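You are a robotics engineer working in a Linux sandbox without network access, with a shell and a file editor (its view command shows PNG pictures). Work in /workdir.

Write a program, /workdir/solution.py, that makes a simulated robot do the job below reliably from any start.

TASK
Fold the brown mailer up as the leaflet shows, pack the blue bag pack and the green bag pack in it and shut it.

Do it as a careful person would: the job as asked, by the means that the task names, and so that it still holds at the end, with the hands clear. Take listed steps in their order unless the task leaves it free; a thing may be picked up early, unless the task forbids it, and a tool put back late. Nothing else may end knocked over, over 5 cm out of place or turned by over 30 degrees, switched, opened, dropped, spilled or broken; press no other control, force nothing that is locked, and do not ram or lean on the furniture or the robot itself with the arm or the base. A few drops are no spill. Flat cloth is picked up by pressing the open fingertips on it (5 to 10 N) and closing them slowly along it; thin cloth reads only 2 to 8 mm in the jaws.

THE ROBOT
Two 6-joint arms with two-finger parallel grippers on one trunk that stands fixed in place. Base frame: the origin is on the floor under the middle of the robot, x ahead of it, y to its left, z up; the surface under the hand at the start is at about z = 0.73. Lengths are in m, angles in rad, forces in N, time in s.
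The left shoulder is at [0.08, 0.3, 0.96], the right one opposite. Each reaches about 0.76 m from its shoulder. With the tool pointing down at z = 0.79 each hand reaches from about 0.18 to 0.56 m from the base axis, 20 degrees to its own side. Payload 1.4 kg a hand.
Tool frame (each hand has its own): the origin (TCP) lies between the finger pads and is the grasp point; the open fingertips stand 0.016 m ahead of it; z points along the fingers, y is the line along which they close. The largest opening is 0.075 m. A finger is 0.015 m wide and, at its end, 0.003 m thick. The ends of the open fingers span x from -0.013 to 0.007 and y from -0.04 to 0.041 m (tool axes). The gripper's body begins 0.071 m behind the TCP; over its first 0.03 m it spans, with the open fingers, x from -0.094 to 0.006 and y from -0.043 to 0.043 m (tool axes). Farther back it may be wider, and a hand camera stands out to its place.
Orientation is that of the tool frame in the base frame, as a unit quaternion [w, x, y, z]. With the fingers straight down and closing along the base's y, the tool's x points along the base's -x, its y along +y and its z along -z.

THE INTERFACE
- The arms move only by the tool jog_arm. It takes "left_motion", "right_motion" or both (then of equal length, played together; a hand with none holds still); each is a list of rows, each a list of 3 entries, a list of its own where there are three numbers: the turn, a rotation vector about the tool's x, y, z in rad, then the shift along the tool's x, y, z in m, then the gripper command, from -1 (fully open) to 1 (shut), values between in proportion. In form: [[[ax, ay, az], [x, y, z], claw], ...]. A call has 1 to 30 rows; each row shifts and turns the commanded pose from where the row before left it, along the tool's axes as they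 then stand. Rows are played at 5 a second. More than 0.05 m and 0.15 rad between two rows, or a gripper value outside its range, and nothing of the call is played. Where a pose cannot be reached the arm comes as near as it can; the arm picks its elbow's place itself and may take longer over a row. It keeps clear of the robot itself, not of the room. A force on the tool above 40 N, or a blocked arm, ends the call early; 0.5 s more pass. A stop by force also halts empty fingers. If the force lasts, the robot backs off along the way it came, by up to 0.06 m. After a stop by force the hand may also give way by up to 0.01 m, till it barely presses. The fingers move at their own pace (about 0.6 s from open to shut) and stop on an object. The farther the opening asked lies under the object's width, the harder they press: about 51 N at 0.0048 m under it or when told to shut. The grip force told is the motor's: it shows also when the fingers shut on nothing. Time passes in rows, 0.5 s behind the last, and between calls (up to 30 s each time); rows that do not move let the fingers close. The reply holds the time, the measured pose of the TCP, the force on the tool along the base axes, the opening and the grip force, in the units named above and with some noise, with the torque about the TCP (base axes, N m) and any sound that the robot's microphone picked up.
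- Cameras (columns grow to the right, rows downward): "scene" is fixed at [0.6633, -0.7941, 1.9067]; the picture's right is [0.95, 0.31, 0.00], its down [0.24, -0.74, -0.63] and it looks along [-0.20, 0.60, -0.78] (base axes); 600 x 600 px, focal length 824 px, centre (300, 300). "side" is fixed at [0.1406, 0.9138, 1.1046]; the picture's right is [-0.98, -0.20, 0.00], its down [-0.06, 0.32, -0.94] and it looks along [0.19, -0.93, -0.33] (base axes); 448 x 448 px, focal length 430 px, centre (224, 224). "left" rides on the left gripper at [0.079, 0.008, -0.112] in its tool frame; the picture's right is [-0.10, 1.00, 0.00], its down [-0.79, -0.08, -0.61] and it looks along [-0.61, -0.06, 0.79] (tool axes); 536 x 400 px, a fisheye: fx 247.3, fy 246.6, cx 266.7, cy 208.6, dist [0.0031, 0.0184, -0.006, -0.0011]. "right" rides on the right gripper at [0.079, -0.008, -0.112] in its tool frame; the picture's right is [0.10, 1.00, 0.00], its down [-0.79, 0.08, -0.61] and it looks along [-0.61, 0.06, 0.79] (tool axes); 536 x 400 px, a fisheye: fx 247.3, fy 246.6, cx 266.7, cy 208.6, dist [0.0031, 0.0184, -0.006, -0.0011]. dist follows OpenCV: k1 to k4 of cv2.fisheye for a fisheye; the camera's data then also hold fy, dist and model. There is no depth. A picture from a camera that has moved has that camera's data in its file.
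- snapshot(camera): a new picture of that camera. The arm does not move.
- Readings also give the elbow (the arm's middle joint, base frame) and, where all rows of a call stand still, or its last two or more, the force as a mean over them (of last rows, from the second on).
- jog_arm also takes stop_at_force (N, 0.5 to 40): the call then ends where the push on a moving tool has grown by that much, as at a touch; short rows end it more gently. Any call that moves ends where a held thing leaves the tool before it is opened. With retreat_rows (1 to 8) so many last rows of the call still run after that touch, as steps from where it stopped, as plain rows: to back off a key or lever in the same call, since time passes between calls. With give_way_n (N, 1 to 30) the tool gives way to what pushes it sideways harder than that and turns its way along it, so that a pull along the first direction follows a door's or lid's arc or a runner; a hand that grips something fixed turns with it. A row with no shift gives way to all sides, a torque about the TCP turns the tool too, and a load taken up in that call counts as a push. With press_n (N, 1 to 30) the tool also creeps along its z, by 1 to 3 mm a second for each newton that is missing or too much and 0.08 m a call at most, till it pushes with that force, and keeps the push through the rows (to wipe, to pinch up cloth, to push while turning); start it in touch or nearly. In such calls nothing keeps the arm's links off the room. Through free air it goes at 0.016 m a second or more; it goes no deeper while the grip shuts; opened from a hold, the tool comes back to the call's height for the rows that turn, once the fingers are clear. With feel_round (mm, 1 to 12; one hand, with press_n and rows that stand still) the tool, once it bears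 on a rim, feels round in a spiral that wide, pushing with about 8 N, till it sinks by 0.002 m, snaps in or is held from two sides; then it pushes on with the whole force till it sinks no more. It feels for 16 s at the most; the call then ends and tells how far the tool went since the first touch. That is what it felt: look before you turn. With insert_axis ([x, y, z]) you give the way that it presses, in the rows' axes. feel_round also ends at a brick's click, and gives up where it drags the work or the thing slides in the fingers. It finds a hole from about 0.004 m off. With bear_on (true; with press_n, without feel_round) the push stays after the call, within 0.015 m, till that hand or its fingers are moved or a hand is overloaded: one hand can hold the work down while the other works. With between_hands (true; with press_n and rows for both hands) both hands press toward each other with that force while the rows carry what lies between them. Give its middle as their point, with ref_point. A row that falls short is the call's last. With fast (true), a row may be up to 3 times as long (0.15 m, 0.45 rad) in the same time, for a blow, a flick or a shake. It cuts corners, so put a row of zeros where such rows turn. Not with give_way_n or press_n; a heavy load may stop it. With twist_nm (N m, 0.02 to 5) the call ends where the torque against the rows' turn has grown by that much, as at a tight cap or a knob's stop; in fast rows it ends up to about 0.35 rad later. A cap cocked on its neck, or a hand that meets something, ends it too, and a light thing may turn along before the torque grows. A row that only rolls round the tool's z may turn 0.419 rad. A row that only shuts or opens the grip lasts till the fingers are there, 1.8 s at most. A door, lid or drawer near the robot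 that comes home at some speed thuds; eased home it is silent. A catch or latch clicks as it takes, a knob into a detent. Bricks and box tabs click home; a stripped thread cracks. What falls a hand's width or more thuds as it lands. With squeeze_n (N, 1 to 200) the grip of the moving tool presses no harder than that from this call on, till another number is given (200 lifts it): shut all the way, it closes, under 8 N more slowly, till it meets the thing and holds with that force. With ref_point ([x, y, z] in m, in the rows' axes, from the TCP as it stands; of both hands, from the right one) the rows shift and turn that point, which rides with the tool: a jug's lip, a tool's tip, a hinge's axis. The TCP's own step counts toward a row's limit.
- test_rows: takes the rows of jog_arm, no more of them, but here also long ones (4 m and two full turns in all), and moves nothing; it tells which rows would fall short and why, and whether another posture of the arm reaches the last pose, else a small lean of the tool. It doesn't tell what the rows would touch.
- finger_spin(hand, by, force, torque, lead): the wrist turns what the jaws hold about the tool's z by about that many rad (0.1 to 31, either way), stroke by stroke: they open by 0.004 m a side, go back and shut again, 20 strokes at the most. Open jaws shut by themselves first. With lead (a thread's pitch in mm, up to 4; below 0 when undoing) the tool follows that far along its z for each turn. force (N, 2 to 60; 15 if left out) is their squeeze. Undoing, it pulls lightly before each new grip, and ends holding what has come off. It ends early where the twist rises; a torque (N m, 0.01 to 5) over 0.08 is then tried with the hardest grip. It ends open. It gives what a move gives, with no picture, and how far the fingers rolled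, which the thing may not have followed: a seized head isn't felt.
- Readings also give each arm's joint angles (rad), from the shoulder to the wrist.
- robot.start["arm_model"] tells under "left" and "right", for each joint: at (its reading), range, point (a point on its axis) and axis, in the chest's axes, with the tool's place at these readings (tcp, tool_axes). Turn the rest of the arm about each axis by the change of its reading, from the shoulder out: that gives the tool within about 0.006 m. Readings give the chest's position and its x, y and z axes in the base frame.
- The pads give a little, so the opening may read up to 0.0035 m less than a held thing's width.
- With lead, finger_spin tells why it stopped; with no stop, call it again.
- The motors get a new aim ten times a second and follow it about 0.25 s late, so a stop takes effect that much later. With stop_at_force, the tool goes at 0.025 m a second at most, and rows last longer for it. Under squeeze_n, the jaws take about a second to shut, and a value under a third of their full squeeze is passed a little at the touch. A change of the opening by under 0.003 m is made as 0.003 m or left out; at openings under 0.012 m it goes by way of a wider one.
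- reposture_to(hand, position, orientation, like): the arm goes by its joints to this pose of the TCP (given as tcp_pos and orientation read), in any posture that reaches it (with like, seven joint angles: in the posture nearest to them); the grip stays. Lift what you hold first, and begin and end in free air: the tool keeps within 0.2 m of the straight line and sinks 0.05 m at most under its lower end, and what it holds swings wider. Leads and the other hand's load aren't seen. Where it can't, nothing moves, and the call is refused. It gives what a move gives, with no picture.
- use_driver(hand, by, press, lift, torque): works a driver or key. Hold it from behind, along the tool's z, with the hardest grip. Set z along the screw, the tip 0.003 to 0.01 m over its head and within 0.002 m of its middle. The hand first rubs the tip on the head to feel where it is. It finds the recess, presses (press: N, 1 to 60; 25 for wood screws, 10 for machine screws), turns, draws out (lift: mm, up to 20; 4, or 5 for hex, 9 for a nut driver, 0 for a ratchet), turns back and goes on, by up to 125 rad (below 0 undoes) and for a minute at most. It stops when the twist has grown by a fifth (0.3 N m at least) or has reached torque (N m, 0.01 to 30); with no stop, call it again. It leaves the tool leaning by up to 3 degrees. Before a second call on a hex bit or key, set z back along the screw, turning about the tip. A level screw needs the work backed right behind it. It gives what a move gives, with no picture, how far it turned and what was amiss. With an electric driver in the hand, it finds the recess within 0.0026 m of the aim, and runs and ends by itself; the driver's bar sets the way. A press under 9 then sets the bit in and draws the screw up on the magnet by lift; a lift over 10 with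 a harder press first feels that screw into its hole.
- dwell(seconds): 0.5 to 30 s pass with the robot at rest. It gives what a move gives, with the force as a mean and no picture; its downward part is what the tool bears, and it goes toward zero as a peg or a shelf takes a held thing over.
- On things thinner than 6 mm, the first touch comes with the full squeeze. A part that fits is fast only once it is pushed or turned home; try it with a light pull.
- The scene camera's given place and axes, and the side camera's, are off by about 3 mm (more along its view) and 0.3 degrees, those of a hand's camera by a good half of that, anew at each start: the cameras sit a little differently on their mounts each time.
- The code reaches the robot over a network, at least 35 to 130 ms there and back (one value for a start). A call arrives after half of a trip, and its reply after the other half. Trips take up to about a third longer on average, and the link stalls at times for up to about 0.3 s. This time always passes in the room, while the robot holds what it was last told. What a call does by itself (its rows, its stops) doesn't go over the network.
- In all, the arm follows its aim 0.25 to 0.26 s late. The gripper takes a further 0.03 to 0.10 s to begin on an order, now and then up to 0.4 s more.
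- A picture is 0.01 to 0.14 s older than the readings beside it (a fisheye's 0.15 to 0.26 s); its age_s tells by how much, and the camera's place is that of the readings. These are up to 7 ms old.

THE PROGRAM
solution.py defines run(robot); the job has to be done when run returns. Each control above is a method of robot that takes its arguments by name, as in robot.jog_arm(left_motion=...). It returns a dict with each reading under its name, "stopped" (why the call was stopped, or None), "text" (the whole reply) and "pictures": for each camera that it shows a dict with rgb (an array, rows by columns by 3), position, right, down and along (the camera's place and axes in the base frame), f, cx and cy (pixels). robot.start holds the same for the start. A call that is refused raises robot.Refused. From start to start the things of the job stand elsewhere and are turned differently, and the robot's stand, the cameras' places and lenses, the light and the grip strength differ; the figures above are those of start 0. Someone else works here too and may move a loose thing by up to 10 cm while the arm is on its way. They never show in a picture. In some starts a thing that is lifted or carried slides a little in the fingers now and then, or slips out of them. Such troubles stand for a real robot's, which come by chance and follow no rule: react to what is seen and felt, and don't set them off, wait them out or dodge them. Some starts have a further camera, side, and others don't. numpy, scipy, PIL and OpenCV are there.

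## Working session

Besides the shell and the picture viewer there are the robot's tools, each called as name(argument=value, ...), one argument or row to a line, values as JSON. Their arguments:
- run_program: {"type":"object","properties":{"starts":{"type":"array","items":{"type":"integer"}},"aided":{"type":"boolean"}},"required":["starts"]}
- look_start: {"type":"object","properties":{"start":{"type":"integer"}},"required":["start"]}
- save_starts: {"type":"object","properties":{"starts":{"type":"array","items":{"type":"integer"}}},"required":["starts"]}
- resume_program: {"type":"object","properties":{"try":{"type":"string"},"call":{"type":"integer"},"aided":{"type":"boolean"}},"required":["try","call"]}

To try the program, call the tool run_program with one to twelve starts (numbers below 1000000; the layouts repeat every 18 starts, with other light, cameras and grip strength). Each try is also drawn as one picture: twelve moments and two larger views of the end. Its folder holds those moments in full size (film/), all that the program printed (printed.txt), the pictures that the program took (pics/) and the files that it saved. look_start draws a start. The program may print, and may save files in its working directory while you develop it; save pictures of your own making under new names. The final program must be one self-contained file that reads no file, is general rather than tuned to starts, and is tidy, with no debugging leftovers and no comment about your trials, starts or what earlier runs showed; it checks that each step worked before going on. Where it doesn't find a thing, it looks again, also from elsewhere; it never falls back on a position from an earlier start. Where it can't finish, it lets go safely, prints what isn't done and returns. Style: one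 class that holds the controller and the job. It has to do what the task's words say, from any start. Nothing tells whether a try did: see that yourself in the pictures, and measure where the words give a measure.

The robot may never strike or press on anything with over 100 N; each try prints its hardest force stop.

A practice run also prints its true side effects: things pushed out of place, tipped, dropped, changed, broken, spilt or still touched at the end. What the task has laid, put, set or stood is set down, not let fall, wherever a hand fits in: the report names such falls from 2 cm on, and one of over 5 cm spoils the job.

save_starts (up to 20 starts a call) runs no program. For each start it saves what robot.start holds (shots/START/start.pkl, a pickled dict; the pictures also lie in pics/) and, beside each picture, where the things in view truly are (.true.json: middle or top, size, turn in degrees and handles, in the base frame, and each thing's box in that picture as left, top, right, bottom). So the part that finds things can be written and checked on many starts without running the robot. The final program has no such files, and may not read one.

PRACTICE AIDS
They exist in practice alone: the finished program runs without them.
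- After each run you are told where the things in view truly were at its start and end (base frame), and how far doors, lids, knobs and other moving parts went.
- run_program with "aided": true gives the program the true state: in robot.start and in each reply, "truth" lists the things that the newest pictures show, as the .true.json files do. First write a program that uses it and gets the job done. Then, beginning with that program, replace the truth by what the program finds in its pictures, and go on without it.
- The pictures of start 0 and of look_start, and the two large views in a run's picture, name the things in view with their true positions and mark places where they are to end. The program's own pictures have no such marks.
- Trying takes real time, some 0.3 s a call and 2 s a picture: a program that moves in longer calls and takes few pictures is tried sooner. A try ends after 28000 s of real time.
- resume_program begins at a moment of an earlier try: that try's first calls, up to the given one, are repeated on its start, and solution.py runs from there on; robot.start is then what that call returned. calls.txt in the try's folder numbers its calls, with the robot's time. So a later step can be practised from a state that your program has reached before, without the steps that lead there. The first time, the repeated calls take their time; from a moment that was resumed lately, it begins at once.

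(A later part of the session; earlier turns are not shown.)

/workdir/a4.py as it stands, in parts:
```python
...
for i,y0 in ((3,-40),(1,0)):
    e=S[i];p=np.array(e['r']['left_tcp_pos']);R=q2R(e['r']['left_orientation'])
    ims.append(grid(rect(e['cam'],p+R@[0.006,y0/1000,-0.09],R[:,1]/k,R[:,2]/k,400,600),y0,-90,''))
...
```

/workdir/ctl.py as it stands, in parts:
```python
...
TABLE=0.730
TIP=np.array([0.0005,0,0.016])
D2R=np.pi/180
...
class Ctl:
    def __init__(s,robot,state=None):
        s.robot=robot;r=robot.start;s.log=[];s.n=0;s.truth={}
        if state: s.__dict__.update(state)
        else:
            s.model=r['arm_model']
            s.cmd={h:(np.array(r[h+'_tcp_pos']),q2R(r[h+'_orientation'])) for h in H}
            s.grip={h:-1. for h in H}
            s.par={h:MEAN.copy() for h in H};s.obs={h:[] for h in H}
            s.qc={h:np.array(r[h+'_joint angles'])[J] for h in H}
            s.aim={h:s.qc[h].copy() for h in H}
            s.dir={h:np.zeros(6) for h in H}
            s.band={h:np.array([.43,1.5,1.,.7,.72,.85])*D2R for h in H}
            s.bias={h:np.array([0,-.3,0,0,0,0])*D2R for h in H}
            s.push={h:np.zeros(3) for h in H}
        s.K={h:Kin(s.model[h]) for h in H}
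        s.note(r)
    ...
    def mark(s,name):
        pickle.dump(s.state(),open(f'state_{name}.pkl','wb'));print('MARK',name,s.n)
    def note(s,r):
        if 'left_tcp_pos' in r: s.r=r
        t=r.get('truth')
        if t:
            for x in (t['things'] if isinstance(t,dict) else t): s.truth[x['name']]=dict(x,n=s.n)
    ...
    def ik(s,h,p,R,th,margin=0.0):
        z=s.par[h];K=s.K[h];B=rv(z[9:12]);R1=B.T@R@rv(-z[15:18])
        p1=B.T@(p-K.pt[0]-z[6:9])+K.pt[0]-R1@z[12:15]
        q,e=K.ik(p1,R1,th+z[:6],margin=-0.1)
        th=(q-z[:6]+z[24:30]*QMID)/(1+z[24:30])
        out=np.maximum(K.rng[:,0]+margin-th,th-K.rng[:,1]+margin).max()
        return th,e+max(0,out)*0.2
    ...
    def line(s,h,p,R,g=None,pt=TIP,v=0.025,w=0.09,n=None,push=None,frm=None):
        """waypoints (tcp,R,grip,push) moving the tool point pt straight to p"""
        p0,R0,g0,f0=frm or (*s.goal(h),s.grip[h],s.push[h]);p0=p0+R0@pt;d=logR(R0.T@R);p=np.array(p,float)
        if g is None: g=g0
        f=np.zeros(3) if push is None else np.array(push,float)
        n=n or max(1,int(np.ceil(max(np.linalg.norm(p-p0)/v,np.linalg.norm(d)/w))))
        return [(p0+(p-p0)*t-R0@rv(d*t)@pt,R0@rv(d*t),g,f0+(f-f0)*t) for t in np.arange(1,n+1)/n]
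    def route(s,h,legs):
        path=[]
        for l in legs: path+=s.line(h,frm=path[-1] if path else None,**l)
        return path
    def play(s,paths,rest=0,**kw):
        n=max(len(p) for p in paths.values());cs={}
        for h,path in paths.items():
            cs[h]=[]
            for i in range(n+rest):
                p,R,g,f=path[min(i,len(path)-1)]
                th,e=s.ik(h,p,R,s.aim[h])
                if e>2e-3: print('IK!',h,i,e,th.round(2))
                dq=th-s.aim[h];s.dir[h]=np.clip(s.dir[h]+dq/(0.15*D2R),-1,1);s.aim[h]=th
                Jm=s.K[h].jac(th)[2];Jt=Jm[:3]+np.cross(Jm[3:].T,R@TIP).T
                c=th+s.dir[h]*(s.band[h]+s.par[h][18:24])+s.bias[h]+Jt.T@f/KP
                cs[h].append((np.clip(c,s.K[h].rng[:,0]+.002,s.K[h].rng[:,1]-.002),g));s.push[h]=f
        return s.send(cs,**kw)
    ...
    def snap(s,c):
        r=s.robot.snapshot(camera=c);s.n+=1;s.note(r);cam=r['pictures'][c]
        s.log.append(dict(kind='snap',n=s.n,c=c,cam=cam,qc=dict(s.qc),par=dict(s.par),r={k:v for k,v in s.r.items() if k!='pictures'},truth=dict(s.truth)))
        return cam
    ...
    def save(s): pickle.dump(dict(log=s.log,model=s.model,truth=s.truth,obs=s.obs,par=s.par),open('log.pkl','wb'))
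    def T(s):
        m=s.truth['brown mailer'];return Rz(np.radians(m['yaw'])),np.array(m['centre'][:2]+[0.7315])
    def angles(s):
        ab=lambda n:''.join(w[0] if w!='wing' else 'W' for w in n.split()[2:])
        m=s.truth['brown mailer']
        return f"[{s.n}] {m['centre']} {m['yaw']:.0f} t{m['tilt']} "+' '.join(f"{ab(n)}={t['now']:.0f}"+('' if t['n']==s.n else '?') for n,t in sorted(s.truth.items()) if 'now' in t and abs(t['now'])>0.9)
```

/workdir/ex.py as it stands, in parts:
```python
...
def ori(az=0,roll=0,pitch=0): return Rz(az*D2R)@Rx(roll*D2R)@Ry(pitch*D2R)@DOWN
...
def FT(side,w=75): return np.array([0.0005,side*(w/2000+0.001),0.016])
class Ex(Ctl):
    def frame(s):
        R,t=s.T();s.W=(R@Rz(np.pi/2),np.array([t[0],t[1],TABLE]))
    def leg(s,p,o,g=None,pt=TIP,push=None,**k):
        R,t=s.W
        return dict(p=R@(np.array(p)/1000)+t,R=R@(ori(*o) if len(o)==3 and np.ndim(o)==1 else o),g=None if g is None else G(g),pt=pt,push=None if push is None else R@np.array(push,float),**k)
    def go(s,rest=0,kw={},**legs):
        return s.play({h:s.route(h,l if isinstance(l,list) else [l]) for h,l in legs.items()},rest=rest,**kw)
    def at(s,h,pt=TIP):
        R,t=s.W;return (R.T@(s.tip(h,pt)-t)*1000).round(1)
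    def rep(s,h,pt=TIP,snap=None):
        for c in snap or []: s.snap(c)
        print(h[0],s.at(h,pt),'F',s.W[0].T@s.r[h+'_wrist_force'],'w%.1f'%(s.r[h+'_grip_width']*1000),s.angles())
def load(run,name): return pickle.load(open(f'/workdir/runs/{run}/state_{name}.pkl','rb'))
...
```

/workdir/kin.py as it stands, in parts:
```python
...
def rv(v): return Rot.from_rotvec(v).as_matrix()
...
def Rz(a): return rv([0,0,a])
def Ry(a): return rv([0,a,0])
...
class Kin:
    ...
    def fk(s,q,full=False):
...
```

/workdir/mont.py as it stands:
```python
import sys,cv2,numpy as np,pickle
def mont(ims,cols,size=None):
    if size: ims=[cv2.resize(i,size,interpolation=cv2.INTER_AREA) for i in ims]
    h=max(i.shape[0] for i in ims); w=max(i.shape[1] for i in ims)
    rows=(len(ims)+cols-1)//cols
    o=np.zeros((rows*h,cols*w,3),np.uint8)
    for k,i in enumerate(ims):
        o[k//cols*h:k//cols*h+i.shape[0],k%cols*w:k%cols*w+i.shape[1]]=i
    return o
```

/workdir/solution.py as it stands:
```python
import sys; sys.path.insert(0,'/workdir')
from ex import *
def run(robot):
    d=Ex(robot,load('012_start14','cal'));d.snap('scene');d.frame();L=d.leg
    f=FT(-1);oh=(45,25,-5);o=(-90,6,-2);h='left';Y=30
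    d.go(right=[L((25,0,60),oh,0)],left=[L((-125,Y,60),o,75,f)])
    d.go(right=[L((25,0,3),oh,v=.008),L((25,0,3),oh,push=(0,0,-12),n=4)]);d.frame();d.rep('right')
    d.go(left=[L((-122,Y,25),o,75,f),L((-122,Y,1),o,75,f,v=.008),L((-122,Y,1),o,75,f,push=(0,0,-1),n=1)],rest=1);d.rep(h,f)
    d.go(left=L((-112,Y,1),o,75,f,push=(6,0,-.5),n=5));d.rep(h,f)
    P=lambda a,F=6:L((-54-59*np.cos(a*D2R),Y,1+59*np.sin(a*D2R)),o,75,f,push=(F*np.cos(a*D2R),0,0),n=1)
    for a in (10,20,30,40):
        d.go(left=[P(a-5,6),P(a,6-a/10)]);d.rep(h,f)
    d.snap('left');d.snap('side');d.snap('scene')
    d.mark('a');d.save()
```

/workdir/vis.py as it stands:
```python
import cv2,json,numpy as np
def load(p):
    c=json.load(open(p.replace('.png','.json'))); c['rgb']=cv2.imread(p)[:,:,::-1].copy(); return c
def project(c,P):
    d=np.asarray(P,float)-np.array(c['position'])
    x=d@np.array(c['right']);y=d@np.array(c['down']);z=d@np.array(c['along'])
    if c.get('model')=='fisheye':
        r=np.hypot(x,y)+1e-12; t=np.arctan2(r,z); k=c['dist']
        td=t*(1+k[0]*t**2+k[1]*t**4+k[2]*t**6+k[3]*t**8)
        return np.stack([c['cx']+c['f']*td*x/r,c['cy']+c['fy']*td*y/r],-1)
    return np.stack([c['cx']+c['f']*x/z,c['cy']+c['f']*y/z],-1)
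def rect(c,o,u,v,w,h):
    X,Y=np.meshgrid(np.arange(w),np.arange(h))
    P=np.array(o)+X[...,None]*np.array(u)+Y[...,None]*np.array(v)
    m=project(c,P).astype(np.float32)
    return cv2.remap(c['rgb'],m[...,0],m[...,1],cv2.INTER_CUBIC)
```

resume_program(
  try="012_start14",
  call=27,
  aided=true,
)

```text
start 14: the program ran to its end; ended at 67 s after 2 calls; force stops 0; side effects: none; picture: runs/013_start14/film.png
truly, at the start (base frame, m): brown mailer middle [0.445, -0.003, 0.731], turned -71.0 degrees; blue bag pack middle [0.562, 0.377, 0.738], turned 42.0 degrees; brown mailer inside top [0.449, -0.002, 0.733], turned -71.0 degrees; green bag pack middle [0.608, -0.293, 0.738], turned 153.0 degrees; brown mailer left inner wall middle [0.383, 0.175, 0.731], turned to 0.0 degrees (shut 90.0, open 0.0); brown mailer right inner wall middle [0.507, -0.18, 0.731], turned to 0.0 degrees (shut 90.0, open 0.0); brown mailer right front ear middle [0.405, -0.137, 0.731], turned to -0.0 degrees (shut 90.0, open 0.0)
truly, at the end (base frame, m): brown mailer middle [0.445, -0.003, 0.731], turned -71.0 degrees; blue bag pack middle [0.562, 0.377, 0.738], turned 42.0 degrees; brown mailer inside top [0.449, -0.002, 0.733], turned -71.0 degrees; green bag pack middle [0.608, -0.293, 0.738], turned 153.0 degrees; brown mailer front wall middle [0.366, -0.03, 0.731], turned to 0.0 degrees (shut 90.0, open 0.0); brown mailer left front ear middle [0.33, 0.077, 0.731], turned to -0.0 degrees (shut 90.0, open 0.0); brown mailer right outer wall middle [0.486, -0.119, 0.731], turned to -0.0 degrees (shut 90.0, open 0.0); brown mailer back wall middle [0.524, 0.025, 0.731], turned to -0.0 degrees (shut 90.0, open 0.0); brown mailer right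 front ear middle [0.405, -0.137, 0.731], turned to -0.0 degrees (shut 90.0, open 0.0); brown mailer right back ear middle [0.56, -0.083, 0.731], turned to 0.0 degrees (shut 90.0, open 0.0); brown mailer right wall top middle [0.497, -0.15, 0.731], turned to 0.0 degrees (shut 90.0, open 0.0); brown mailer left outer wall middle [0.404, 0.113, 0.731], turned to -0.0 degrees (shut 90.0, open 0.0); brown mailer left wall top middle [0.393, 0.144, 0.731], turned to 0.0 degrees (shut 90.0, open 0.0); brown mailer right inner wall middle [0.507, -0.18, 0.731], turned to 0.0 degrees (shut 90.0, open 0.0); brown mailer left inner wall middle [0.383, 0.175, 0.731], turned to 0.0 degrees (shut 90.0, open 0.0); brown mailer lid middle [0.601, 0.052, 0.731], turned to -0.0 degrees (shut 90.0, open 0.0)
truly, parts that move: brown mailer left inner wall turns from 90 (shut) to 0 (open) degrees: 0 at the start, 0 to 0 on the way, 0 at the end; brown mailer right inner wall turns from 90 (shut) to 0 (open) degrees: 0 at the start, 0 to 0 on the way, 0 at the end; brown mailer right front ear turns from 90 (shut) to 0 (open) degrees: -0 at the start, -0 to -0 on the way, -0 at the end; brown mailer left wall top turns from 90 (shut) to 0 (open) degrees: 0 at the start, 0 to 0 on the way, 0 at the end; brown mailer left outer wall turns from 90 (shut) to 0 (open) degrees: -0 at the start, -0 to -0 on the way, -0 at the end; brown mailer left front ear turns from 90 (shut) to 0 (open) degrees: -0 at the start, -0 to -0 on the way, -0 at the end; brown mailer right wall top turns from 90 (shut) to 0 (open) degrees: 0 at the start, 0 to 0 on the way, 0 at the end; brown mailer left back ear turns from 90 (shut) to 0 (open) degrees: 0 at the start, 0 to 0 on the way, 0 at the end
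IK! right 13 0.004304257014158965 [ 0.5  1.3  0.5  1.6  1.2 -0.5]
IK! right 14 0.02041474345018318 [ 0.5  1.3  0.5  1.5  1.2 -0.5]
IK! right 15 0.027302373907882576 [ 0.5  1.3  0.5  1.5  1.2 -0.5]
IK! right 16 0.045304871431378395 [ 0.5  1.3  0.5  1.5  1.1 -0.6]
STOPPED 29 None [('left hand out of reach, approached as far as the arm can', 'row 15 (row 15: the arm would meet the other arm; short by 0.016 m and 0.052 rad)'), ('right hand out of reach, approached as far as the arm can', 'row 15 (row 15: the arm would meet the other arm; short by 0.008 m and 0.035 rad)')]
```

```bash
cd /workdir && python -c "
import pickle,numpy as np
from kin import *
np.set_printoptions(precision=4,suppress=True)
s=pickle.load(open('shots/0/start.pkl','rb'))
m=s['arm_model']['left']
for k in m: print(k,np.array(m[k]))
K=Kin(m);p,R,P,A=K.fk(np.array([0,1.,1.,0,0,0]),True);print(p,R,P,A)
"; python - <<'E'
import cv2
a=cv2.imread('/workdir/runs/012_start14/film/08_76s.png');print(a.shape)
E
```

```text
at [0.0063 0.1314 0.     1.6643 1.3401 1.5687 0.0007]
range [[-2.5831  3.0194]
 [-1.5359  2.0595]
 [ 0.      0.    ]
 [ 0.0349  3.0543]
 [-1.5359  1.5359]
 [ 0.0349  3.1067]
 [-2.0595  2.0595]]
point [[ 0.06    0.3    -0.0409]
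 [ 0.08    0.2998  0.    ]
 [ 0.08    0.2998  0.    ]
 [ 0.1146  0.2996  0.2617]
 [ 0.3668  0.298   0.2655]
 [ 0.4067  0.2978  0.1918]
 [ 0.3674  0.298   0.1562]]
axis [[ 0.      0.     -1.    ]
 [ 0.0063  1.      0.    ]
 [ 0.      0.      0.    ]
 [ 0.0063  1.      0.    ]
 [ 0.0063  1.      0.    ]
 [ 1.     -0.0063  0.0057]
 [-0.0056  0.0021  1.    ]]
slides [False False False False False False False]
tcp [0.3242 0.298  0.025 ]
tool_axes [[-1.      0.0056 -0.0057]
 [ 0.0056  1.     -0.002 ]
 [ 0.0056 -0.0021 -1.    ]]
[0.5988 0.1336 0.9844] [[-0.4162  0.9093  0.    ]
 [ 0.0001  0.     -1.    ]
 [-0.9093 -0.4162 -0.0001]] [[0.06   0.3    0.9191]
 [0.08   0.2999 0.96  ]
 [0.3021 0.2999 1.1026]
 [0.5499 0.2999 1.0552]
 [0.6335 0.3    1.0603]
 [0.6171 0.2646 1.0244]] [[ 0.      0.     -1.    ]
 [ 0.      1.      0.    ]
 [ 0.      1.     -0.    ]
 [ 0.      1.     -0.    ]
 [ 0.4162 -0.      0.9093]
 [ 0.      1.      0.0001]]
(400, 640, 3)
```

View /workdir/runs/012_start14/film/08_76s.png

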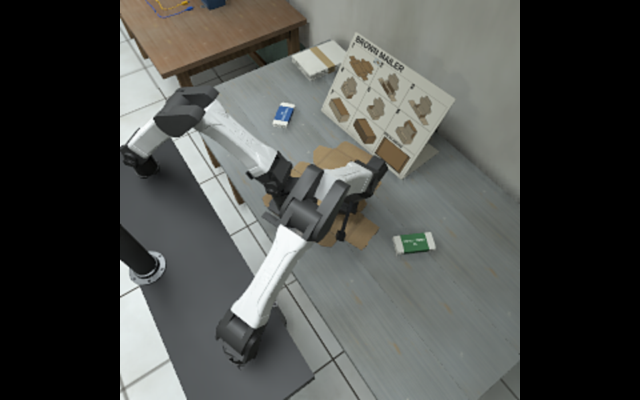

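```bash
cd /workdir && sed -i 's/oh=(45,25,-5)/oh=(80,0,-40)/; s/L((25,0,60)/L((35,-5,40)/; s/L((25,0,3)/L((35,-5,3)/g' solution.py && cat > chk.py <<'E'
import sys,importlib,numpy as np
from ex import *
class Fake:
    def __init__(s,run,name):
        s.st=load(run,name)
E
python - <<'E'
import sys;sys.path.insert(0,'/workdir')
from ex import *
st=load('012_start14','cal')
class R: start={}
d=Ex(R,st);d.frame()
for p,o in (((35,-5,3),(80,0,-40)),((35,-5,40),(80,0,-40)),((35,-5,40),(80,-10,-35))):
    l=d.leg(p,o);print(d.ik('right',l['p']-l['R']@TIP,l['R'],d.aim['right']))
E
```

```text
(array([ 0.5,  1.1,  1.2,  0.6,  0.9, -1.2]), np.float64(5.651638008105109e-06))
(array([ 0.5,  1. ,  1.2,  0.7,  0.9, -1.2]), np.float64(3.839490835022064e-06))
(array([ 0.5,  0.9,  1.5,  0.4,  1.1, -1.1]), np.float64(1.4810220647023052e-06))
```

resume_program(
  try="012_start14",
  call=27,
  aided=true,
)

```text
start 14: the program ran to its end; ended at 67 s after 2 calls; force stops 0; side effects: none; picture: runs/014_start14/film.png
truly, at the start (base frame, m): brown mailer middle [0.445, -0.003, 0.731], turned -71.0 degrees; blue bag pack middle [0.562, 0.377, 0.738], turned 42.0 degrees; brown mailer inside top [0.449, -0.002, 0.733], turned -71.0 degrees; green bag pack middle [0.608, -0.293, 0.738], turned 153.0 degrees; brown mailer left inner wall middle [0.383, 0.175, 0.731], turned to 0.0 degrees (shut 90.0, open 0.0); brown mailer right inner wall middle [0.507, -0.18, 0.731], turned to 0.0 degrees (shut 90.0, open 0.0); brown mailer right front ear middle [0.405, -0.137, 0.731], turned to -0.0 degrees (shut 90.0, open 0.0)
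truly, at the end (base frame, m): brown mailer middle [0.445, -0.003, 0.731], turned -71.0 degrees; blue bag pack middle [0.562, 0.377, 0.738], turned 42.0 degrees; brown mailer inside top [0.449, -0.002, 0.733], turned -71.0 degrees; green bag pack middle [0.608, -0.293, 0.738], turned 153.0 degrees; brown mailer left front ear middle [0.33, 0.077, 0.731], turned to -0.0 degrees (shut 90.0, open 0.0); brown mailer right front ear middle [0.405, -0.137, 0.731], turned to -0.0 degrees (shut 90.0, open 0.0); brown mailer front wall middle [0.366, -0.03, 0.731], turned to 0.0 degrees (shut 90.0, open 0.0); brown mailer right outer wall middle [0.486, -0.119, 0.731], turned to -0.0 degrees (shut 90.0, open 0.0); brown mailer right wall top middle [0.497, -0.15, 0.731], turned to 0.0 degrees (shut 90.0, open 0.0); brown mailer left outer wall middle [0.404, 0.113, 0.731], turned to -0.0 degrees (shut 90.0, open 0.0); brown mailer right inner wall middle [0.507, -0.18, 0.731], turned to 0.0 degrees (shut 90.0, open 0.0); brown mailer left wall top middle [0.393, 0.144, 0.731], turned to 0.0 degrees (shut 90.0, open 0.0); brown mailer left inner wall middle [0.383, 0.175, 0.731], turned to 0.0 degrees (shut 90.0, open 0.0); brown mailer right back ear middle [0.56, -0.083, 0.731], turned to 0.0 degrees (shut 90.0, open 0.0); brown mailer left back ear middle [0.485, 0.132, 0.731], turned to 0.0 degrees (shut 90.0, open 0.0); brown mailer back wall middle [0.524, 0.025, 0.731], turned to -0.0 degrees (shut 90.0, open 0.0)
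truly, parts that move: brown mailer left inner wall turns from 90 (shut) to 0 (open) degrees: 0 at the start, 0 to 0 on the way, 0 at the end; brown mailer right inner wall turns from 90 (shut) to 0 (open) degrees: 0 at the start, 0 to 0 on the way, 0 at the end; brown mailer right front ear turns from 90 (shut) to 0 (open) degrees: -0 at the start, -0 to -0 on the way, -0 at the end; brown mailer left wall top turns from 90 (shut) to 0 (open) degrees: 0 at the start, 0 to 0 on the way, 0 at the end; brown mailer left outer wall turns from 90 (shut) to 0 (open) degrees: -0 at the start, -0 to -0 on the way, -0 at the end; brown mailer left front ear turns from 90 (shut) to 0 (open) degrees: -0 at the start, -0 to -0 on the way, -0 at the end; brown mailer right wall top turns from 90 (shut) to 0 (open) degrees: 0 at the start, 0 to 0 on the way, 0 at the end; brown mailer left back ear turns from 90 (shut) to 0 (open) degrees: 0 at the start, 0 to 0 on the way, 0 at the end
STOPPED 29 stopped in row 16 (left hand): the arm was blocked (arm near the other arm); the commanded pose is now the measured one []
```

```bash
cd /workdir && ls v | head -50; ls runs/014_start14/film; python -c "
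import cv2
a=cv2.imread('runs/014_start14/film.png');print(a.shape)"
```

```text
a.png
m0.png
m1.png
00_59s.png
01_59s.png
02_59s.png
03_64s.png
04_64s.png
05_64s.png
06_64s.png
07_64s.png
08_64s.png
09_67s.png
10_67s.png
11_67s.png
(1000, 1280, 3)
```

View /workdir/start0/pics/000_side.png

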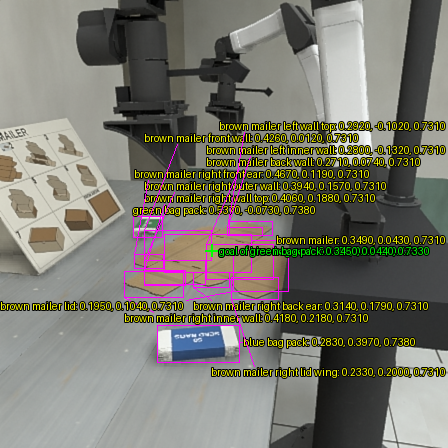

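```bash
cd /workdir && cat > solution.py <<'E'
import sys; sys.path.insert(0,'/workdir')
from ex import *
def run(robot):
    d=Ex(robot);h='left'
    p=np.array([0.22,0.55,0.93])
    for az,g in ((0,-1),(0,1),(90,1),(90,-1),(150,-1),(150,1)):
        R=Rz(az*D2R)@DOWN
        d.play({h:d.line(h,p+R@[0.044,0,0],R,g)},rest=4);d.snap('side')
    d.save()
E
```

```text
(no output)
```

run_program(
  starts=[0],
  aided=true,
)

```text
start 0: the program ran to its end; ended at 19 s after 12 calls; force stops 0; side effects: none; picture: runs/015_start0/film.png
truly, at the start (base frame, m): brown mailer middle [0.349, 0.043, 0.731], turned 68.0 degrees; blue bag pack middle [0.283, 0.397, 0.738], turned 19.0 degrees; brown mailer inside top [0.345, 0.044, 0.733], turned 68.0 degrees; green bag pack middle [0.537, -0.073, 0.738], turned 99.0 degrees; brown mailer right back ear middle [0.314, 0.179, 0.731], turned to 0.0 degrees (shut 90.0, open 0.0); brown mailer right inner wall middle [0.418, 0.218, 0.731], turned to 0.0 degrees (shut 90.0, open 0.0); brown mailer right lid wing middle [0.233, 0.2, 0.731], turned to 0.0 degrees (shut 90.0, open 0.0); brown mailer right wall top middle [0.406, 0.188, 0.731], turned to 0.0 degrees (shut 90.0, open 0.0); brown mailer right outer wall middle [0.394, 0.157, 0.731], turned to -0.0 degrees (shut 90.0, open 0.0); brown mailer right front ear middle [0.467, 0.119, 0.731], turned to -0.0 degrees (shut 90.0, open 0.0); brown mailer back wall middle [0.271, 0.074, 0.731], turned to -0.0 degrees (shut 90.0, open 0.0); brown mailer lid middle [0.195, 0.104, 0.731], turned to -0.0 degrees (shut 90.0, open 0.0); brown mailer tuck flap middle [0.122, 0.132, 0.731], turned to -0.0 degrees (shut 90.0, open 0.0); brown mailer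 left inner wall middle [0.28, -0.132, 0.731], turned to 0.0 degrees (shut 90.0, open 0.0); brown mailer front wall middle [0.426, 0.012, 0.731], turned to 0.0 degrees (shut 90.0, open 0.0); brown mailer left wall top middle [0.292, -0.102, 0.731], turned to 0.0 degrees (shut 90.0, open 0.0)
truly, at the end (base frame, m): brown mailer middle [0.349, 0.043, 0.731], turned 68.0 degrees; blue bag pack middle [0.283, 0.397, 0.738], turned 19.0 degrees; brown mailer inside top [0.345, 0.044, 0.733], turned 68.0 degrees; green bag pack middle [0.537, -0.073, 0.738], turned 99.0 degrees; brown mailer right lid wing middle [0.233, 0.2, 0.731], turned to 0.0 degrees (shut 90.0, open 0.0); brown mailer left inner wall middle [0.28, -0.132, 0.731], turned to 0.0 degrees (shut 90.0, open 0.0); brown mailer right inner wall middle [0.418, 0.218, 0.731], turned to 0.0 degrees (shut 90.0, open 0.0); brown mailer right back ear middle [0.314, 0.179, 0.731], turned to 0.0 degrees (shut 90.0, open 0.0); brown mailer left wall top middle [0.292, -0.102, 0.731], turned to 0.0 degrees (shut 90.0, open 0.0); brown mailer left front ear middle [0.384, -0.093, 0.731], turned to -0.0 degrees (shut 90.0, open 0.0); brown mailer right wall top middle [0.406, 0.188, 0.731], turned to 0.0 degrees (shut 90.0, open 0.0); brown mailer right outer wall middle [0.394, 0.157, 0.731], turned to -0.0 degrees (shut 90.0, open 0.0); brown mailer left outer wall middle [0.304, -0.071, 0.731], turned to -0.0 degrees (shut 90.0, open 0.0)
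truly, parts that move: brown mailer right back ear turns from 90 (shut) to 0 (open) degrees: 0 at the start, 0 to 0 on the way, 0 at the end; brown mailer right inner wall turns from 90 (shut) to 0 (open) degrees: 0 at the start, 0 to 0 on the way, 0 at the end; brown mailer right lid wing turns from 90 (shut) to 0 (open) degrees: 0 at the start, 0 to 0 on the way, 0 at the end; brown mailer right wall top turns from 90 (shut) to 0 (open) degrees: 0 at the start, 0 to 0 on the way, 0 at the end; brown mailer right outer wall turns from 90 (shut) to 0 (open) degrees: -0 at the start, -0 to -0 on the way, -0 at the end; brown mailer right front ear turns from 90 (shut) to 0 (open) degrees: -0 at the start, -0 to -0 on the way, -0 at the end; brown mailer back wall turns from 90 (shut) to 0 (open) degrees: -0 at the start, -0 to -0 on the way, -0 at the end; brown mailer lid turns from 90 (shut) to 0 (open) degrees: -0 at the start, -0 to -0 on the way, -0 at the end
```

```bash
cd /workdir && cat > a8.py <<'E'
import pickle,cv2,numpy as np,sys
from vis import *;from kin import *;from mont import mont
D=pickle.load(open('runs/015_start0/log.pkl','rb'));ims=[]
for e in D['log']:
    if e['kind']!='snap':continue
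    r=e['r'];p=np.array(r['left_tcp_pos']);R=q2R(r['left_orientation']);c=e['cam']
    o=p+R@[-0.044,0,0.016];v=o-c['position'];v[2]=0;v/=np.linalg.norm(v);u=np.cross(v,[0,0,1])
    s=0.0006;im=rect(c,o-u*s*270+np.array([0,0,s*520]),u*s,[0,0,-s],540,540)[:,:,::-1].copy()
    im=(255*(im/255.)**0.6).astype(np.uint8)
    for k in range(-150,151,50): x=int(270+k/0.6);cv2.line(im,(x,0),(x,540),(0,0,255),1)
    for k in range(0,301,50): y=int(520-k/0.6);cv2.line(im,(0,y),(540,y),(0,0,255),1)
    cv2.putText(im,'x.u %.2f y.u %.2f'%(R[:,0]@u,R[:,1]@u),(5,535),0,0.6,(0,255,0),2)
    ims.append(im)
cv2.imwrite('v/a.png',mont(ims,3))
E
python a8.py
```

```text
(no output)
```

View /workdir/v/a.png

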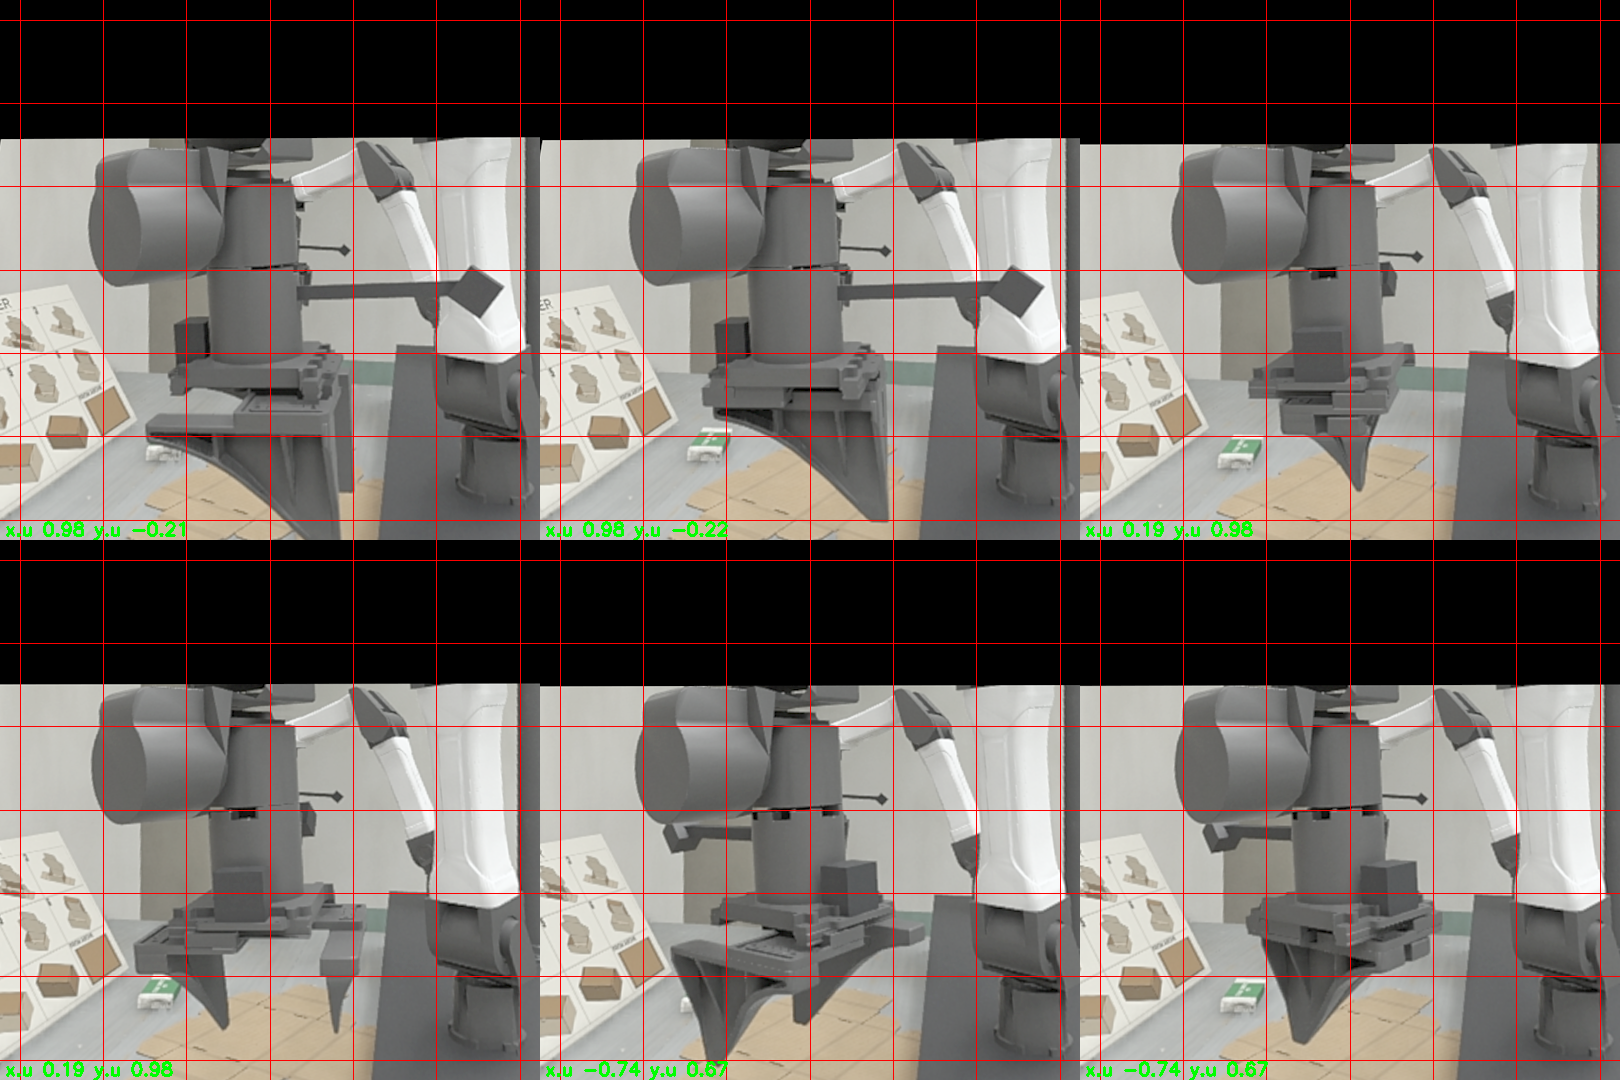

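```bash
cd /workdir
cat > model.py <<'E'
import numpy as np,cv2
from kin import *
from scipy.spatial import cKDTree
D2R=np.pi/180
def _box(lo,hi,s=6):
    g=[np.linspace(a,b,max(2,int(np.ceil((b-a)/s))+1)) for a,b in zip(lo,hi)]
    P=np.stack(np.meshgrid(*g,indexing='ij'),-1).reshape(-1,3)
    return P[((P==lo)|(P==hi)).any(1)]
def _cyl(a,b,r,s=7):
    a,b=np.array(a,float),np.array(b,float);L=np.linalg.norm(b-a);z=(b-a)/L;x=np.cross(z,[.3,.5,.8]);x/=np.linalg.norm(x);y=np.cross(z,x);P=[]
    for t in np.linspace(0,L,int(L/s)+2):
        for rr in ([r] if 0<t<L else np.linspace(r,3,int(r/s)+1)):
            an=np.linspace(0,2*np.pi,int(2*np.pi*rr/s)+3);P.append(a+z*t+rr*(np.cos(an)[:,None]*x+np.sin(an)[:,None]*y))
    return np.vstack(P)
def _finger():
    P=[]
    for h in [0,1.5,3,5,7,10,13,16,20,24,28,32,36,40,44,47,50,53,58,63,68,74,80]:
        x0=np.interp(h,[0,10,20,30,40,50,53],[-5,-16,-28,-41,-56,-82,-98]);t=np.interp(h,[0,26,68],[2.2,6.5,24])
        for x in np.linspace(x0,6,int((6-x0)/4)+2):
            for y in np.linspace(0,t,int(t/6)+2): P.append([x,y,16-h])
    return np.array(P)
FING=_finger()
BODY=np.vstack([_box(np.array([-94,-43,-80.]),np.array([6,43,-64.])),_cyl([-44,0,-80],[-44,0,-190],28),_box(np.array([-92,-14,-108.]),np.array([-70,14,-80.]))])
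def hand(h,w):
    sg=1 if h=='left' else -1
    f=FING+[0,w/2,0]
    cam=np.vstack([_cyl([-16,0,-120],[75,sg*8,-120],5),_cyl([83,sg*8,-130],[83,sg*8,-108],14)])
    return np.vstack([f,f*[1,-1,1],BODY,cam])/1000
def arm(K,q):
    p,R,P,A=K.fk(q,True);P=P*1000;c=p*1000+R@[-44,0,-167]
    o=P[4]-c;o/=np.linalg.norm(o)
    return np.vstack([_cyl(c+o*25,c+o*95,33,10),_cyl(P[3]-A[3]*38,P[3]+A[3]*38,33,10),_cyl(P[3],c+o*45,25,10),_cyl(P[2]+(P[3]-P[2])*.2+np.cross(A[2],P[3]-P[2])*0.0,P[3],32,12),_cyl(P[1],P[2],35,14)])/1000
# name: parent, hinge point, fold axis, outline (flat, mm)
def _panels():
    Pn={'base':(None,None,None,[(-93,-54),(93,-54),(93,54),(-93,54)]),
     'fw':('base',(0,-54),(-1,0),[(-90,-54),(-90,-113),(90,-113),(90,-54)]),
     'bw':('base',(0,54),(1,0),[(-90,54),(90,54),(90,113),(-90,113)]),
     'l':('bw',(0,113),(1,0),[(-82,113),(82,113),(82,217.4),(-82,217.4)]),
     'tf':('l',(0,217.4),(1,0),[(-78,217.4),(78,217.4),(78,253),(73,265),(62,269.5),(-62,269.5),(-73,265),(-78,253)])}
    for n,s in(('r',1),('l',-1)):
        m=lambda o,t=1:[(s*x,t*y) for x,y in (o if s*t>0 else o[::-1])]
        ear=[(90,57),(137,57.5),(140,60),(140,95),(116,110),(90,111)]
        Pn[n+'be']=('bw',(s*90,0),(0,-s),m(ear));Pn[n+'fe']=('fw',(s*90,0),(0,-s),m(ear,-1))
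        Pn[n+'ow']=('base',(s*93,0),(0,-s),m([(93,-55.5),(152.5,-55.5),(152.5,55.5),(93,55.5)]))
        Pn[n+'wt']=(n+'ow',(s*152.5,0),(0,-s),m([(152.5,-51.5),(159,-51.5),(159,51.5),(152.5,51.5)]))
        Pn[n+'iw']=(n+'wt',(s*159,0),(0,-s),m([(159,-51.5),(217,-49),(217,49),(159,51.5)]))
        Pn[n+'lW']=('l',(s*82,0),(0,-s),m([(82,113.5),(98,120),(110,129),(122,142),(132.5,158),(132.5,192),(82,210.5)]))
    return Pn
PAN=_panels()
def frames(ang):
    """panel frames (R,t) mapping flat mailer coords (mm) to folded mailer coords"""
    F={'base':(np.eye(3),np.zeros(3))}
    for n,(par,c,a,o) in PAN.items():
        if par is None: continue
        r=rv(np.r_[a,0]*ang.get(n,0)*D2R);c=np.r_[c,0.];R,t=F[par];F[n]=(R@r,R@(c-r@c)+t)
    return F
def gap(P,ang):
    """least distance (mm) from points P (mailer frame mm, z=0 mid-plane) to each panel"""
    out={}
    for n,(R,t) in frames(ang).items():
        Q=(P-t)@R;o=np.array(PAN[n][3],float);e=np.roll(o,-1,0)-o;nn=np.c_[e[:,1],-e[:,0]];nn/=np.linalg.norm(nn,axis=1)[:,None]
        d=(Q[:,:2]@nn.T-(o*nn).sum(1)).max(1);z=np.abs(Q[:,2])-1.5
        out[n]=(np.hypot(d.clip(0),z.clip(0))+np.maximum(d,z).clip(None,0)).min()
    return out
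def draw(ang,clouds,views=((0,90),(0,0),(90,0)),s=1.1,size=(520,440),title=''):
    """clouds in work frame mm; views = (azimuth, elevation) of the eye's direction"""
    ims=[]
    for az,el in views:
        f=Rz(az*D2R)@Ry(el*D2R)@[1,0,0];u=Rz(az*D2R)@[0,-1,0];v=np.cross(f,u)
        im=np.full((size[1],size[0],3),255,np.uint8);pr=lambda P:np.c_[size[0]/2+s*((P-[20,0,0])@u),size[1]*(0.5+0.4*np.cos(el*D2R))+s*((P-[20,0,0])@v)]
        polys=[]
        for n,(R,t) in frames(ang).items():
            o=np.c_[np.array(PAN[n][3],float),np.zeros(len(PAN[n][3]))]@R.T+t;o=np.c_[o[:,1],-o[:,0],o[:,2]+1.5];polys.append((o.mean(0)@f,o))
        for dd,o in sorted(polys,key=lambda x:-x[0]): cv2.fillPoly(im,[pr(o).astype(np.int32)],(190,220,240))
        for P,c in zip(clouds,((200,0,0),(0,140,0),(0,0,0))):
            U=pr(P).astype(int);U=U[(U>=0).all(1)&(U<size).all(1)];im[U[:,1],U[:,0]]=c
        for dd,o in polys: cv2.polylines(im,[pr(o).astype(np.int32)],True,(0,60,200),1)
        cv2.putText(im,title,(4,16),0,0.55,(0,0,0),1);ims.append(im)
    return np.hstack(ims)
E
cat > dry.py <<'E'
"""dry run of solution.py: reach and hand-to-hand clearance"""
import sys,types,ctl,ex,model
from ex import *
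from model import *
LOG=[]
def clouds(s,th=None):
    out=[]
    for h in H:
        q=(th or s.aim)[h];p,R=s.fk(h,q);p0,R0=s.K[h].fk(q)
        A=(arm(s.K[h],q)-p0)@R0@R.T+p
        out.append(np.vstack([hand(h,(1-s.grip[h])*37.5)@R.T+p,A]))
    return out
def send(s,cs,**kw):
    worst=(9,0);lim=(9,);slab=9
    n=len(next(iter(cs.values())))
    for i in range(n):
        for h in cs: s.qc[h],s.grip[h]=cs[h][i]
        th={h:(s._aims[h][i] if h in cs else s.aim[h]) for h in H}
        if i%2==0 or i==n-1:
            a,b=clouds(s,th);dd=cKDTree(a).query(b,distance_upper_bound=0.08)[0].min();worst=min(worst,(dd,i))
            P=np.vstack([a[:-400],b[:-400]]);slab=min(slab,np.linalg.norm(np.c_[P[:,0]-.166,np.abs(P[:,2]-.82)-.035].clip(0),axis=1).min())
        for h in cs:
            m=np.minimum(th[h]-s.K[h].rng[:,0],s.K[h].rng[:,1]-th[h]);lim=min(lim,(round(m.min(),2),h[0],int(m.argmin())+1,i))
    for h in cs:
        q=np.zeros(7);q[J]=s.aim[h];s.r[h+'_joint angles']=q;s.qc[h]=s.aim[h].copy()
    s.n+=1
    flag=worst[0]<0.03 or lim[0]<0.1 or slab<0.02
    if flag or '-v' in sys.argv: print(f'  call {s.n}: hands {worst[0]*1000:.0f} (row {worst[1]}/{n}) slab {slab*1000:.0f} limit',*lim)
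    return s.r
def rep(s,h,pt=TIP,snap=None,**k): pass
def view(s,ang={},title='',**k):
    R,t=s.W;C=[(c-t)@R*1000 for c in clouds(s)]
    for h,c in zip(H,C):
        g=gap(np.c_[-c[:,1],c[:,0],c[:,2]-1.5],ang);print('  view',title,h[0],'table %.0f'%c[:,2].min(),{n:round(v,1) for n,v in g.items() if v<8})
    LOG.append(draw(ang,C,title=title,**k))
Ex.send=send;Ex.rep=rep;Ex.view=view;Ex.snap=lambda s,c:None;Ex.mark=lambda s,n:None;Ex.save=lambda s:None;Ex.DRY=True
class Rb:
    start=dict(pickle.load(open('shots/14/start.pkl','rb')))
    start.pop('truth',None)
import solution
solution.run(Rb)
if LOG:
    a=[int(x) for x in sys.argv[1:] if x.isdigit()] or range(len(LOG))
    cv2.imwrite('v/a.png',np.vstack([LOG[i] for i in a]))
E
python - <<'E'
import re
s=open('/workdir/ctl.py').read()
s=s.replace("            cs[h]=[]\n            for i in range(n+rest):","            cs[h]=[];s._aims[h]=[]\n            for i in range(n+rest):")
s=s.replace("n=max(len(p) for p in paths.values());cs={}","n=max(len(p) for p in paths.values());cs={};s._aims={}")
s=s.replace("s.aim[h]=th\n","s.aim[h]=th;s._aims[h].append(th)\n")
open('/workdir/ctl.py','w').write(s)
s=open('/workdir/ex.py').read()
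s=s.replace("class Ex(Ctl):\n","class Ex(Ctl):\n    DRY=False\n    def view(s,*a,**k): pass\n")
open('/workdir/ex.py','w').write(s)
E
cp runs/014_start14/solution.py solution.py; sed -i "s/;d.frame();d.rep('right')/;d.frame();d.rep('right');d.view()/" solution.py; python dry.py -v
```

```text
  call 28: hands 0 (row 18/21) slab 119 limit 0.47 l 4 0
  call 29: hands 1 (row 0/9) slab 119 limit 0.85 r 4 0
  view  l table 60 {}
  view  r table -1 {'base': np.float64(-1.2)}
  call 30: hands 1 (row 0/8) slab 120 limit 0.64 l 4 0
  call 31: hands 3 (row 4/5) slab 124 limit 0.74 l 4 3
  call 32: hands 1 (row 1/2) slab 130 limit 0.71 l 4 1
  call 33: hands 2 (row 1/2) slab 132 limit 0.69 l 4 1
  call 34: hands 1 (row 1/2) slab 135 limit 0.66 l 4 1
  call 35: hands 1 (row 1/2) slab 140 limit 0.62 l 4 1
```

View /workdir/v/a.png

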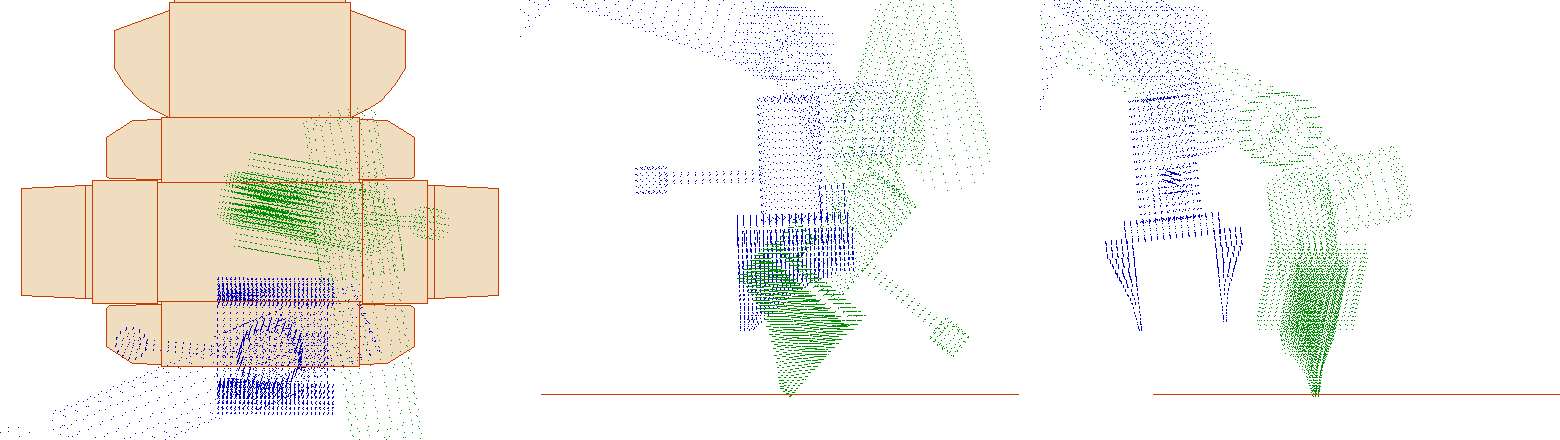

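```bash
cd /workdir && sed -i 's/{n:round(v,1) for/{n:round(float(v),1) for/' dry.py && cat > solution.py <<'E'
import sys; sys.path.insert(0,'/workdir')
from ex import *
def run(robot):
    d=Ex(robot,load('012_start14','cal'));d.snap('scene');d.frame();L=d.leg
    f=FT(1);oh=(-70,0,-45);o=(90,-6,-15);h='right';Y=-28
    d.go(left=[L((25,-15,40),oh,0)],right=[L((-125,Y,60),o,75,f)])
    d.go(left=[L((25,-15,4),oh,v=.008),L((25,-15,4),oh,push=(0,0,-12),n=4)]);d.frame();d.rep('left');d.view()
    d.go(right=[L((-122,Y,25),o,75,f),L((-122,Y,1),o,75,f,v=.008),L((-122,Y,1),o,75,f,push=(0,0,-1),n=1)],rest=1);d.rep(h,f)
    d.go(right=L((-112,Y,1),o,75,f,push=(6,0,-.5),n=5));d.rep(h,f)
    P=lambda a,F=6:L((-54-59*np.cos(a*D2R),Y,1+59*np.sin(a*D2R)),o,75,f,push=(F*np.cos(a*D2R),0,0),n=1)
    for a in (10,20,30,40):
        d.go(right=[P(a-5,6),P(a,6-a/10)]);d.rep(h,f)
    d.snap('right');d.snap('side');d.snap('scene')
    d.mark('a');d.save()
E
python dry.py -v
```

```text
  call 28: hands 8 (row 21/22) slab 116 limit 0.49 l 4 0
  call 29: hands 7 (row 2/9) slab 116 limit 1.22 l 2 4
  view  l table 0 {'base': -1.2}
  view  r table 58 {}
  call 30: hands 1 (row 7/8) slab 116 limit 0.83 r 6 0
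  call 31: hands 0 (row 4/5) slab 119 limit 0.82 r 6 4
  call 32: hands 1 (row 1/2) slab 125 limit 0.82 r 6 1
  call 33: hands 1 (row 0/2) slab 127 limit 0.82 r 6 0
  call 34: hands 0 (row 0/2) slab 130 limit 0.82 r 6 0
  call 35: hands 0 (row 0/2) slab 135 limit 0.81 r 6 1
```

```bash
cd /workdir && cat >> ex.py <<'E'
def drag(d,h,xy,yaw,az0,F=8):
    """press the open hand on the base and bring the blank to xy,yaw (deg); az0 = base azimuth of the hand at the start"""
    R,t=d.T();y0=np.arctan2(R[1,0],R[0,0]);dy=(yaw*D2R-y0+np.pi)%(2*np.pi)-np.pi
    o=ori(az0,0,-12);p=np.r_[t[:2],TABLE+.004];p1=np.r_[xy,TABLE+.004];o1=Rz(dy)@o
    d.play({h:d.route(h,[dict(p=p+[0,0,.03],R=o,g=-1),dict(p=p,R=o,v=.008),dict(p=p,R=o,push=(0,0,-F),n=3),dict(p=p1,R=o1,push=(0,0,-F),v=.012,w=.07),dict(p=p1,R=o1,n=2),dict(p=p1+[0,0,.04],R=o1)])})
    if d.DRY: d.truth['brown mailer'].update(yaw=yaw,centre=list(xy)+[.731])
PARK={'left':np.array([0.3,0.36,0.9]),'right':np.array([0.3,-0.36,0.9])}
def park(d,*hs): d.play({h:d.line(h,PARK[h],DOWN) for h in hs})
E
cat > solution.py <<'E'
import sys; sys.path.insert(0,'/workdir')
from ex import *
def run(robot):
    d=Ex(robot,load('012_start14','cal'));d.snap('scene')
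    drag(d,'left',(0.39,-0.02),0,-75);park(d,'left');d.snap('scene');d.frame();d.mark('d');L=d.leg;print(d.angles())
    f=FT(-1);oh=(-90,-35,-15);o=(-90,6,-2);h='right';Y=30
    d.go(left=[L((25,Y,40),oh,0)],right=[L((-125,Y,60),o,75,f)])
    d.go(left=[L((25,Y,4),oh,v=.008),L((25,Y,4),oh,push=(0,0,-12),n=4)]);d.frame();d.rep('left');d.view()
    d.go(right=[L((-122,Y,25),o,75,f),L((-122,Y,1),o,75,f,v=.008),L((-122,Y,1),o,75,f,push=(0,0,-1),n=1)],rest=1);d.rep(h,f)
    d.go(right=L((-112,Y,1),o,75,f,push=(6,0,-.5),n=5));d.rep(h,f)
    P=lambda a,F=6:L((-54-59*np.cos(a*D2R),Y,1+59*np.sin(a*D2R)),o,75,f,push=(F*np.cos(a*D2R),0,0),n=1)
    for a in (10,20,30,40):
        d.go(right=[P(a-5,6),P(a,6-a/10)]);d.rep(h,f)
    d.snap('right');d.snap('side');d.snap('scene')
    d.mark('a');d.save()
E
python dry.py -v
```

```text
  call 28: hands 9000 (row 0/46) slab 100 limit 0.47 l 4 0
  call 29: hands 9000 (row 0/17) slab 104 limit 0.43 l 4 16
[29] [0.39, -0.02, 0.731] 0 t0 
  call 30: hands 69 (row 15/16) slab 63 limit 0.47 l 4 0
  call 31: hands 70 (row 0/9) slab 63 limit 0.93 l 3 0
  view  l table 2 {'base': -1.4}
  view  r table 60 {}
  call 32: hands 65 (row 2/8) slab 63 limit 0.87 r 4 0
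  call 33: hands 56 (row 4/5) slab 63 limit 0.99 r 4 1
  call 34: hands 55 (row 1/2) slab 63 limit 0.96 r 4 1
  call 35: hands 53 (row 1/2) slab 63 limit 0.92 r 4 1
  call 36: hands 51 (row 1/2) slab 63 limit 0.89 r 4 1
  call 37: hands 47 (row 1/2) slab 63 limit 0.86 r 4 1
```

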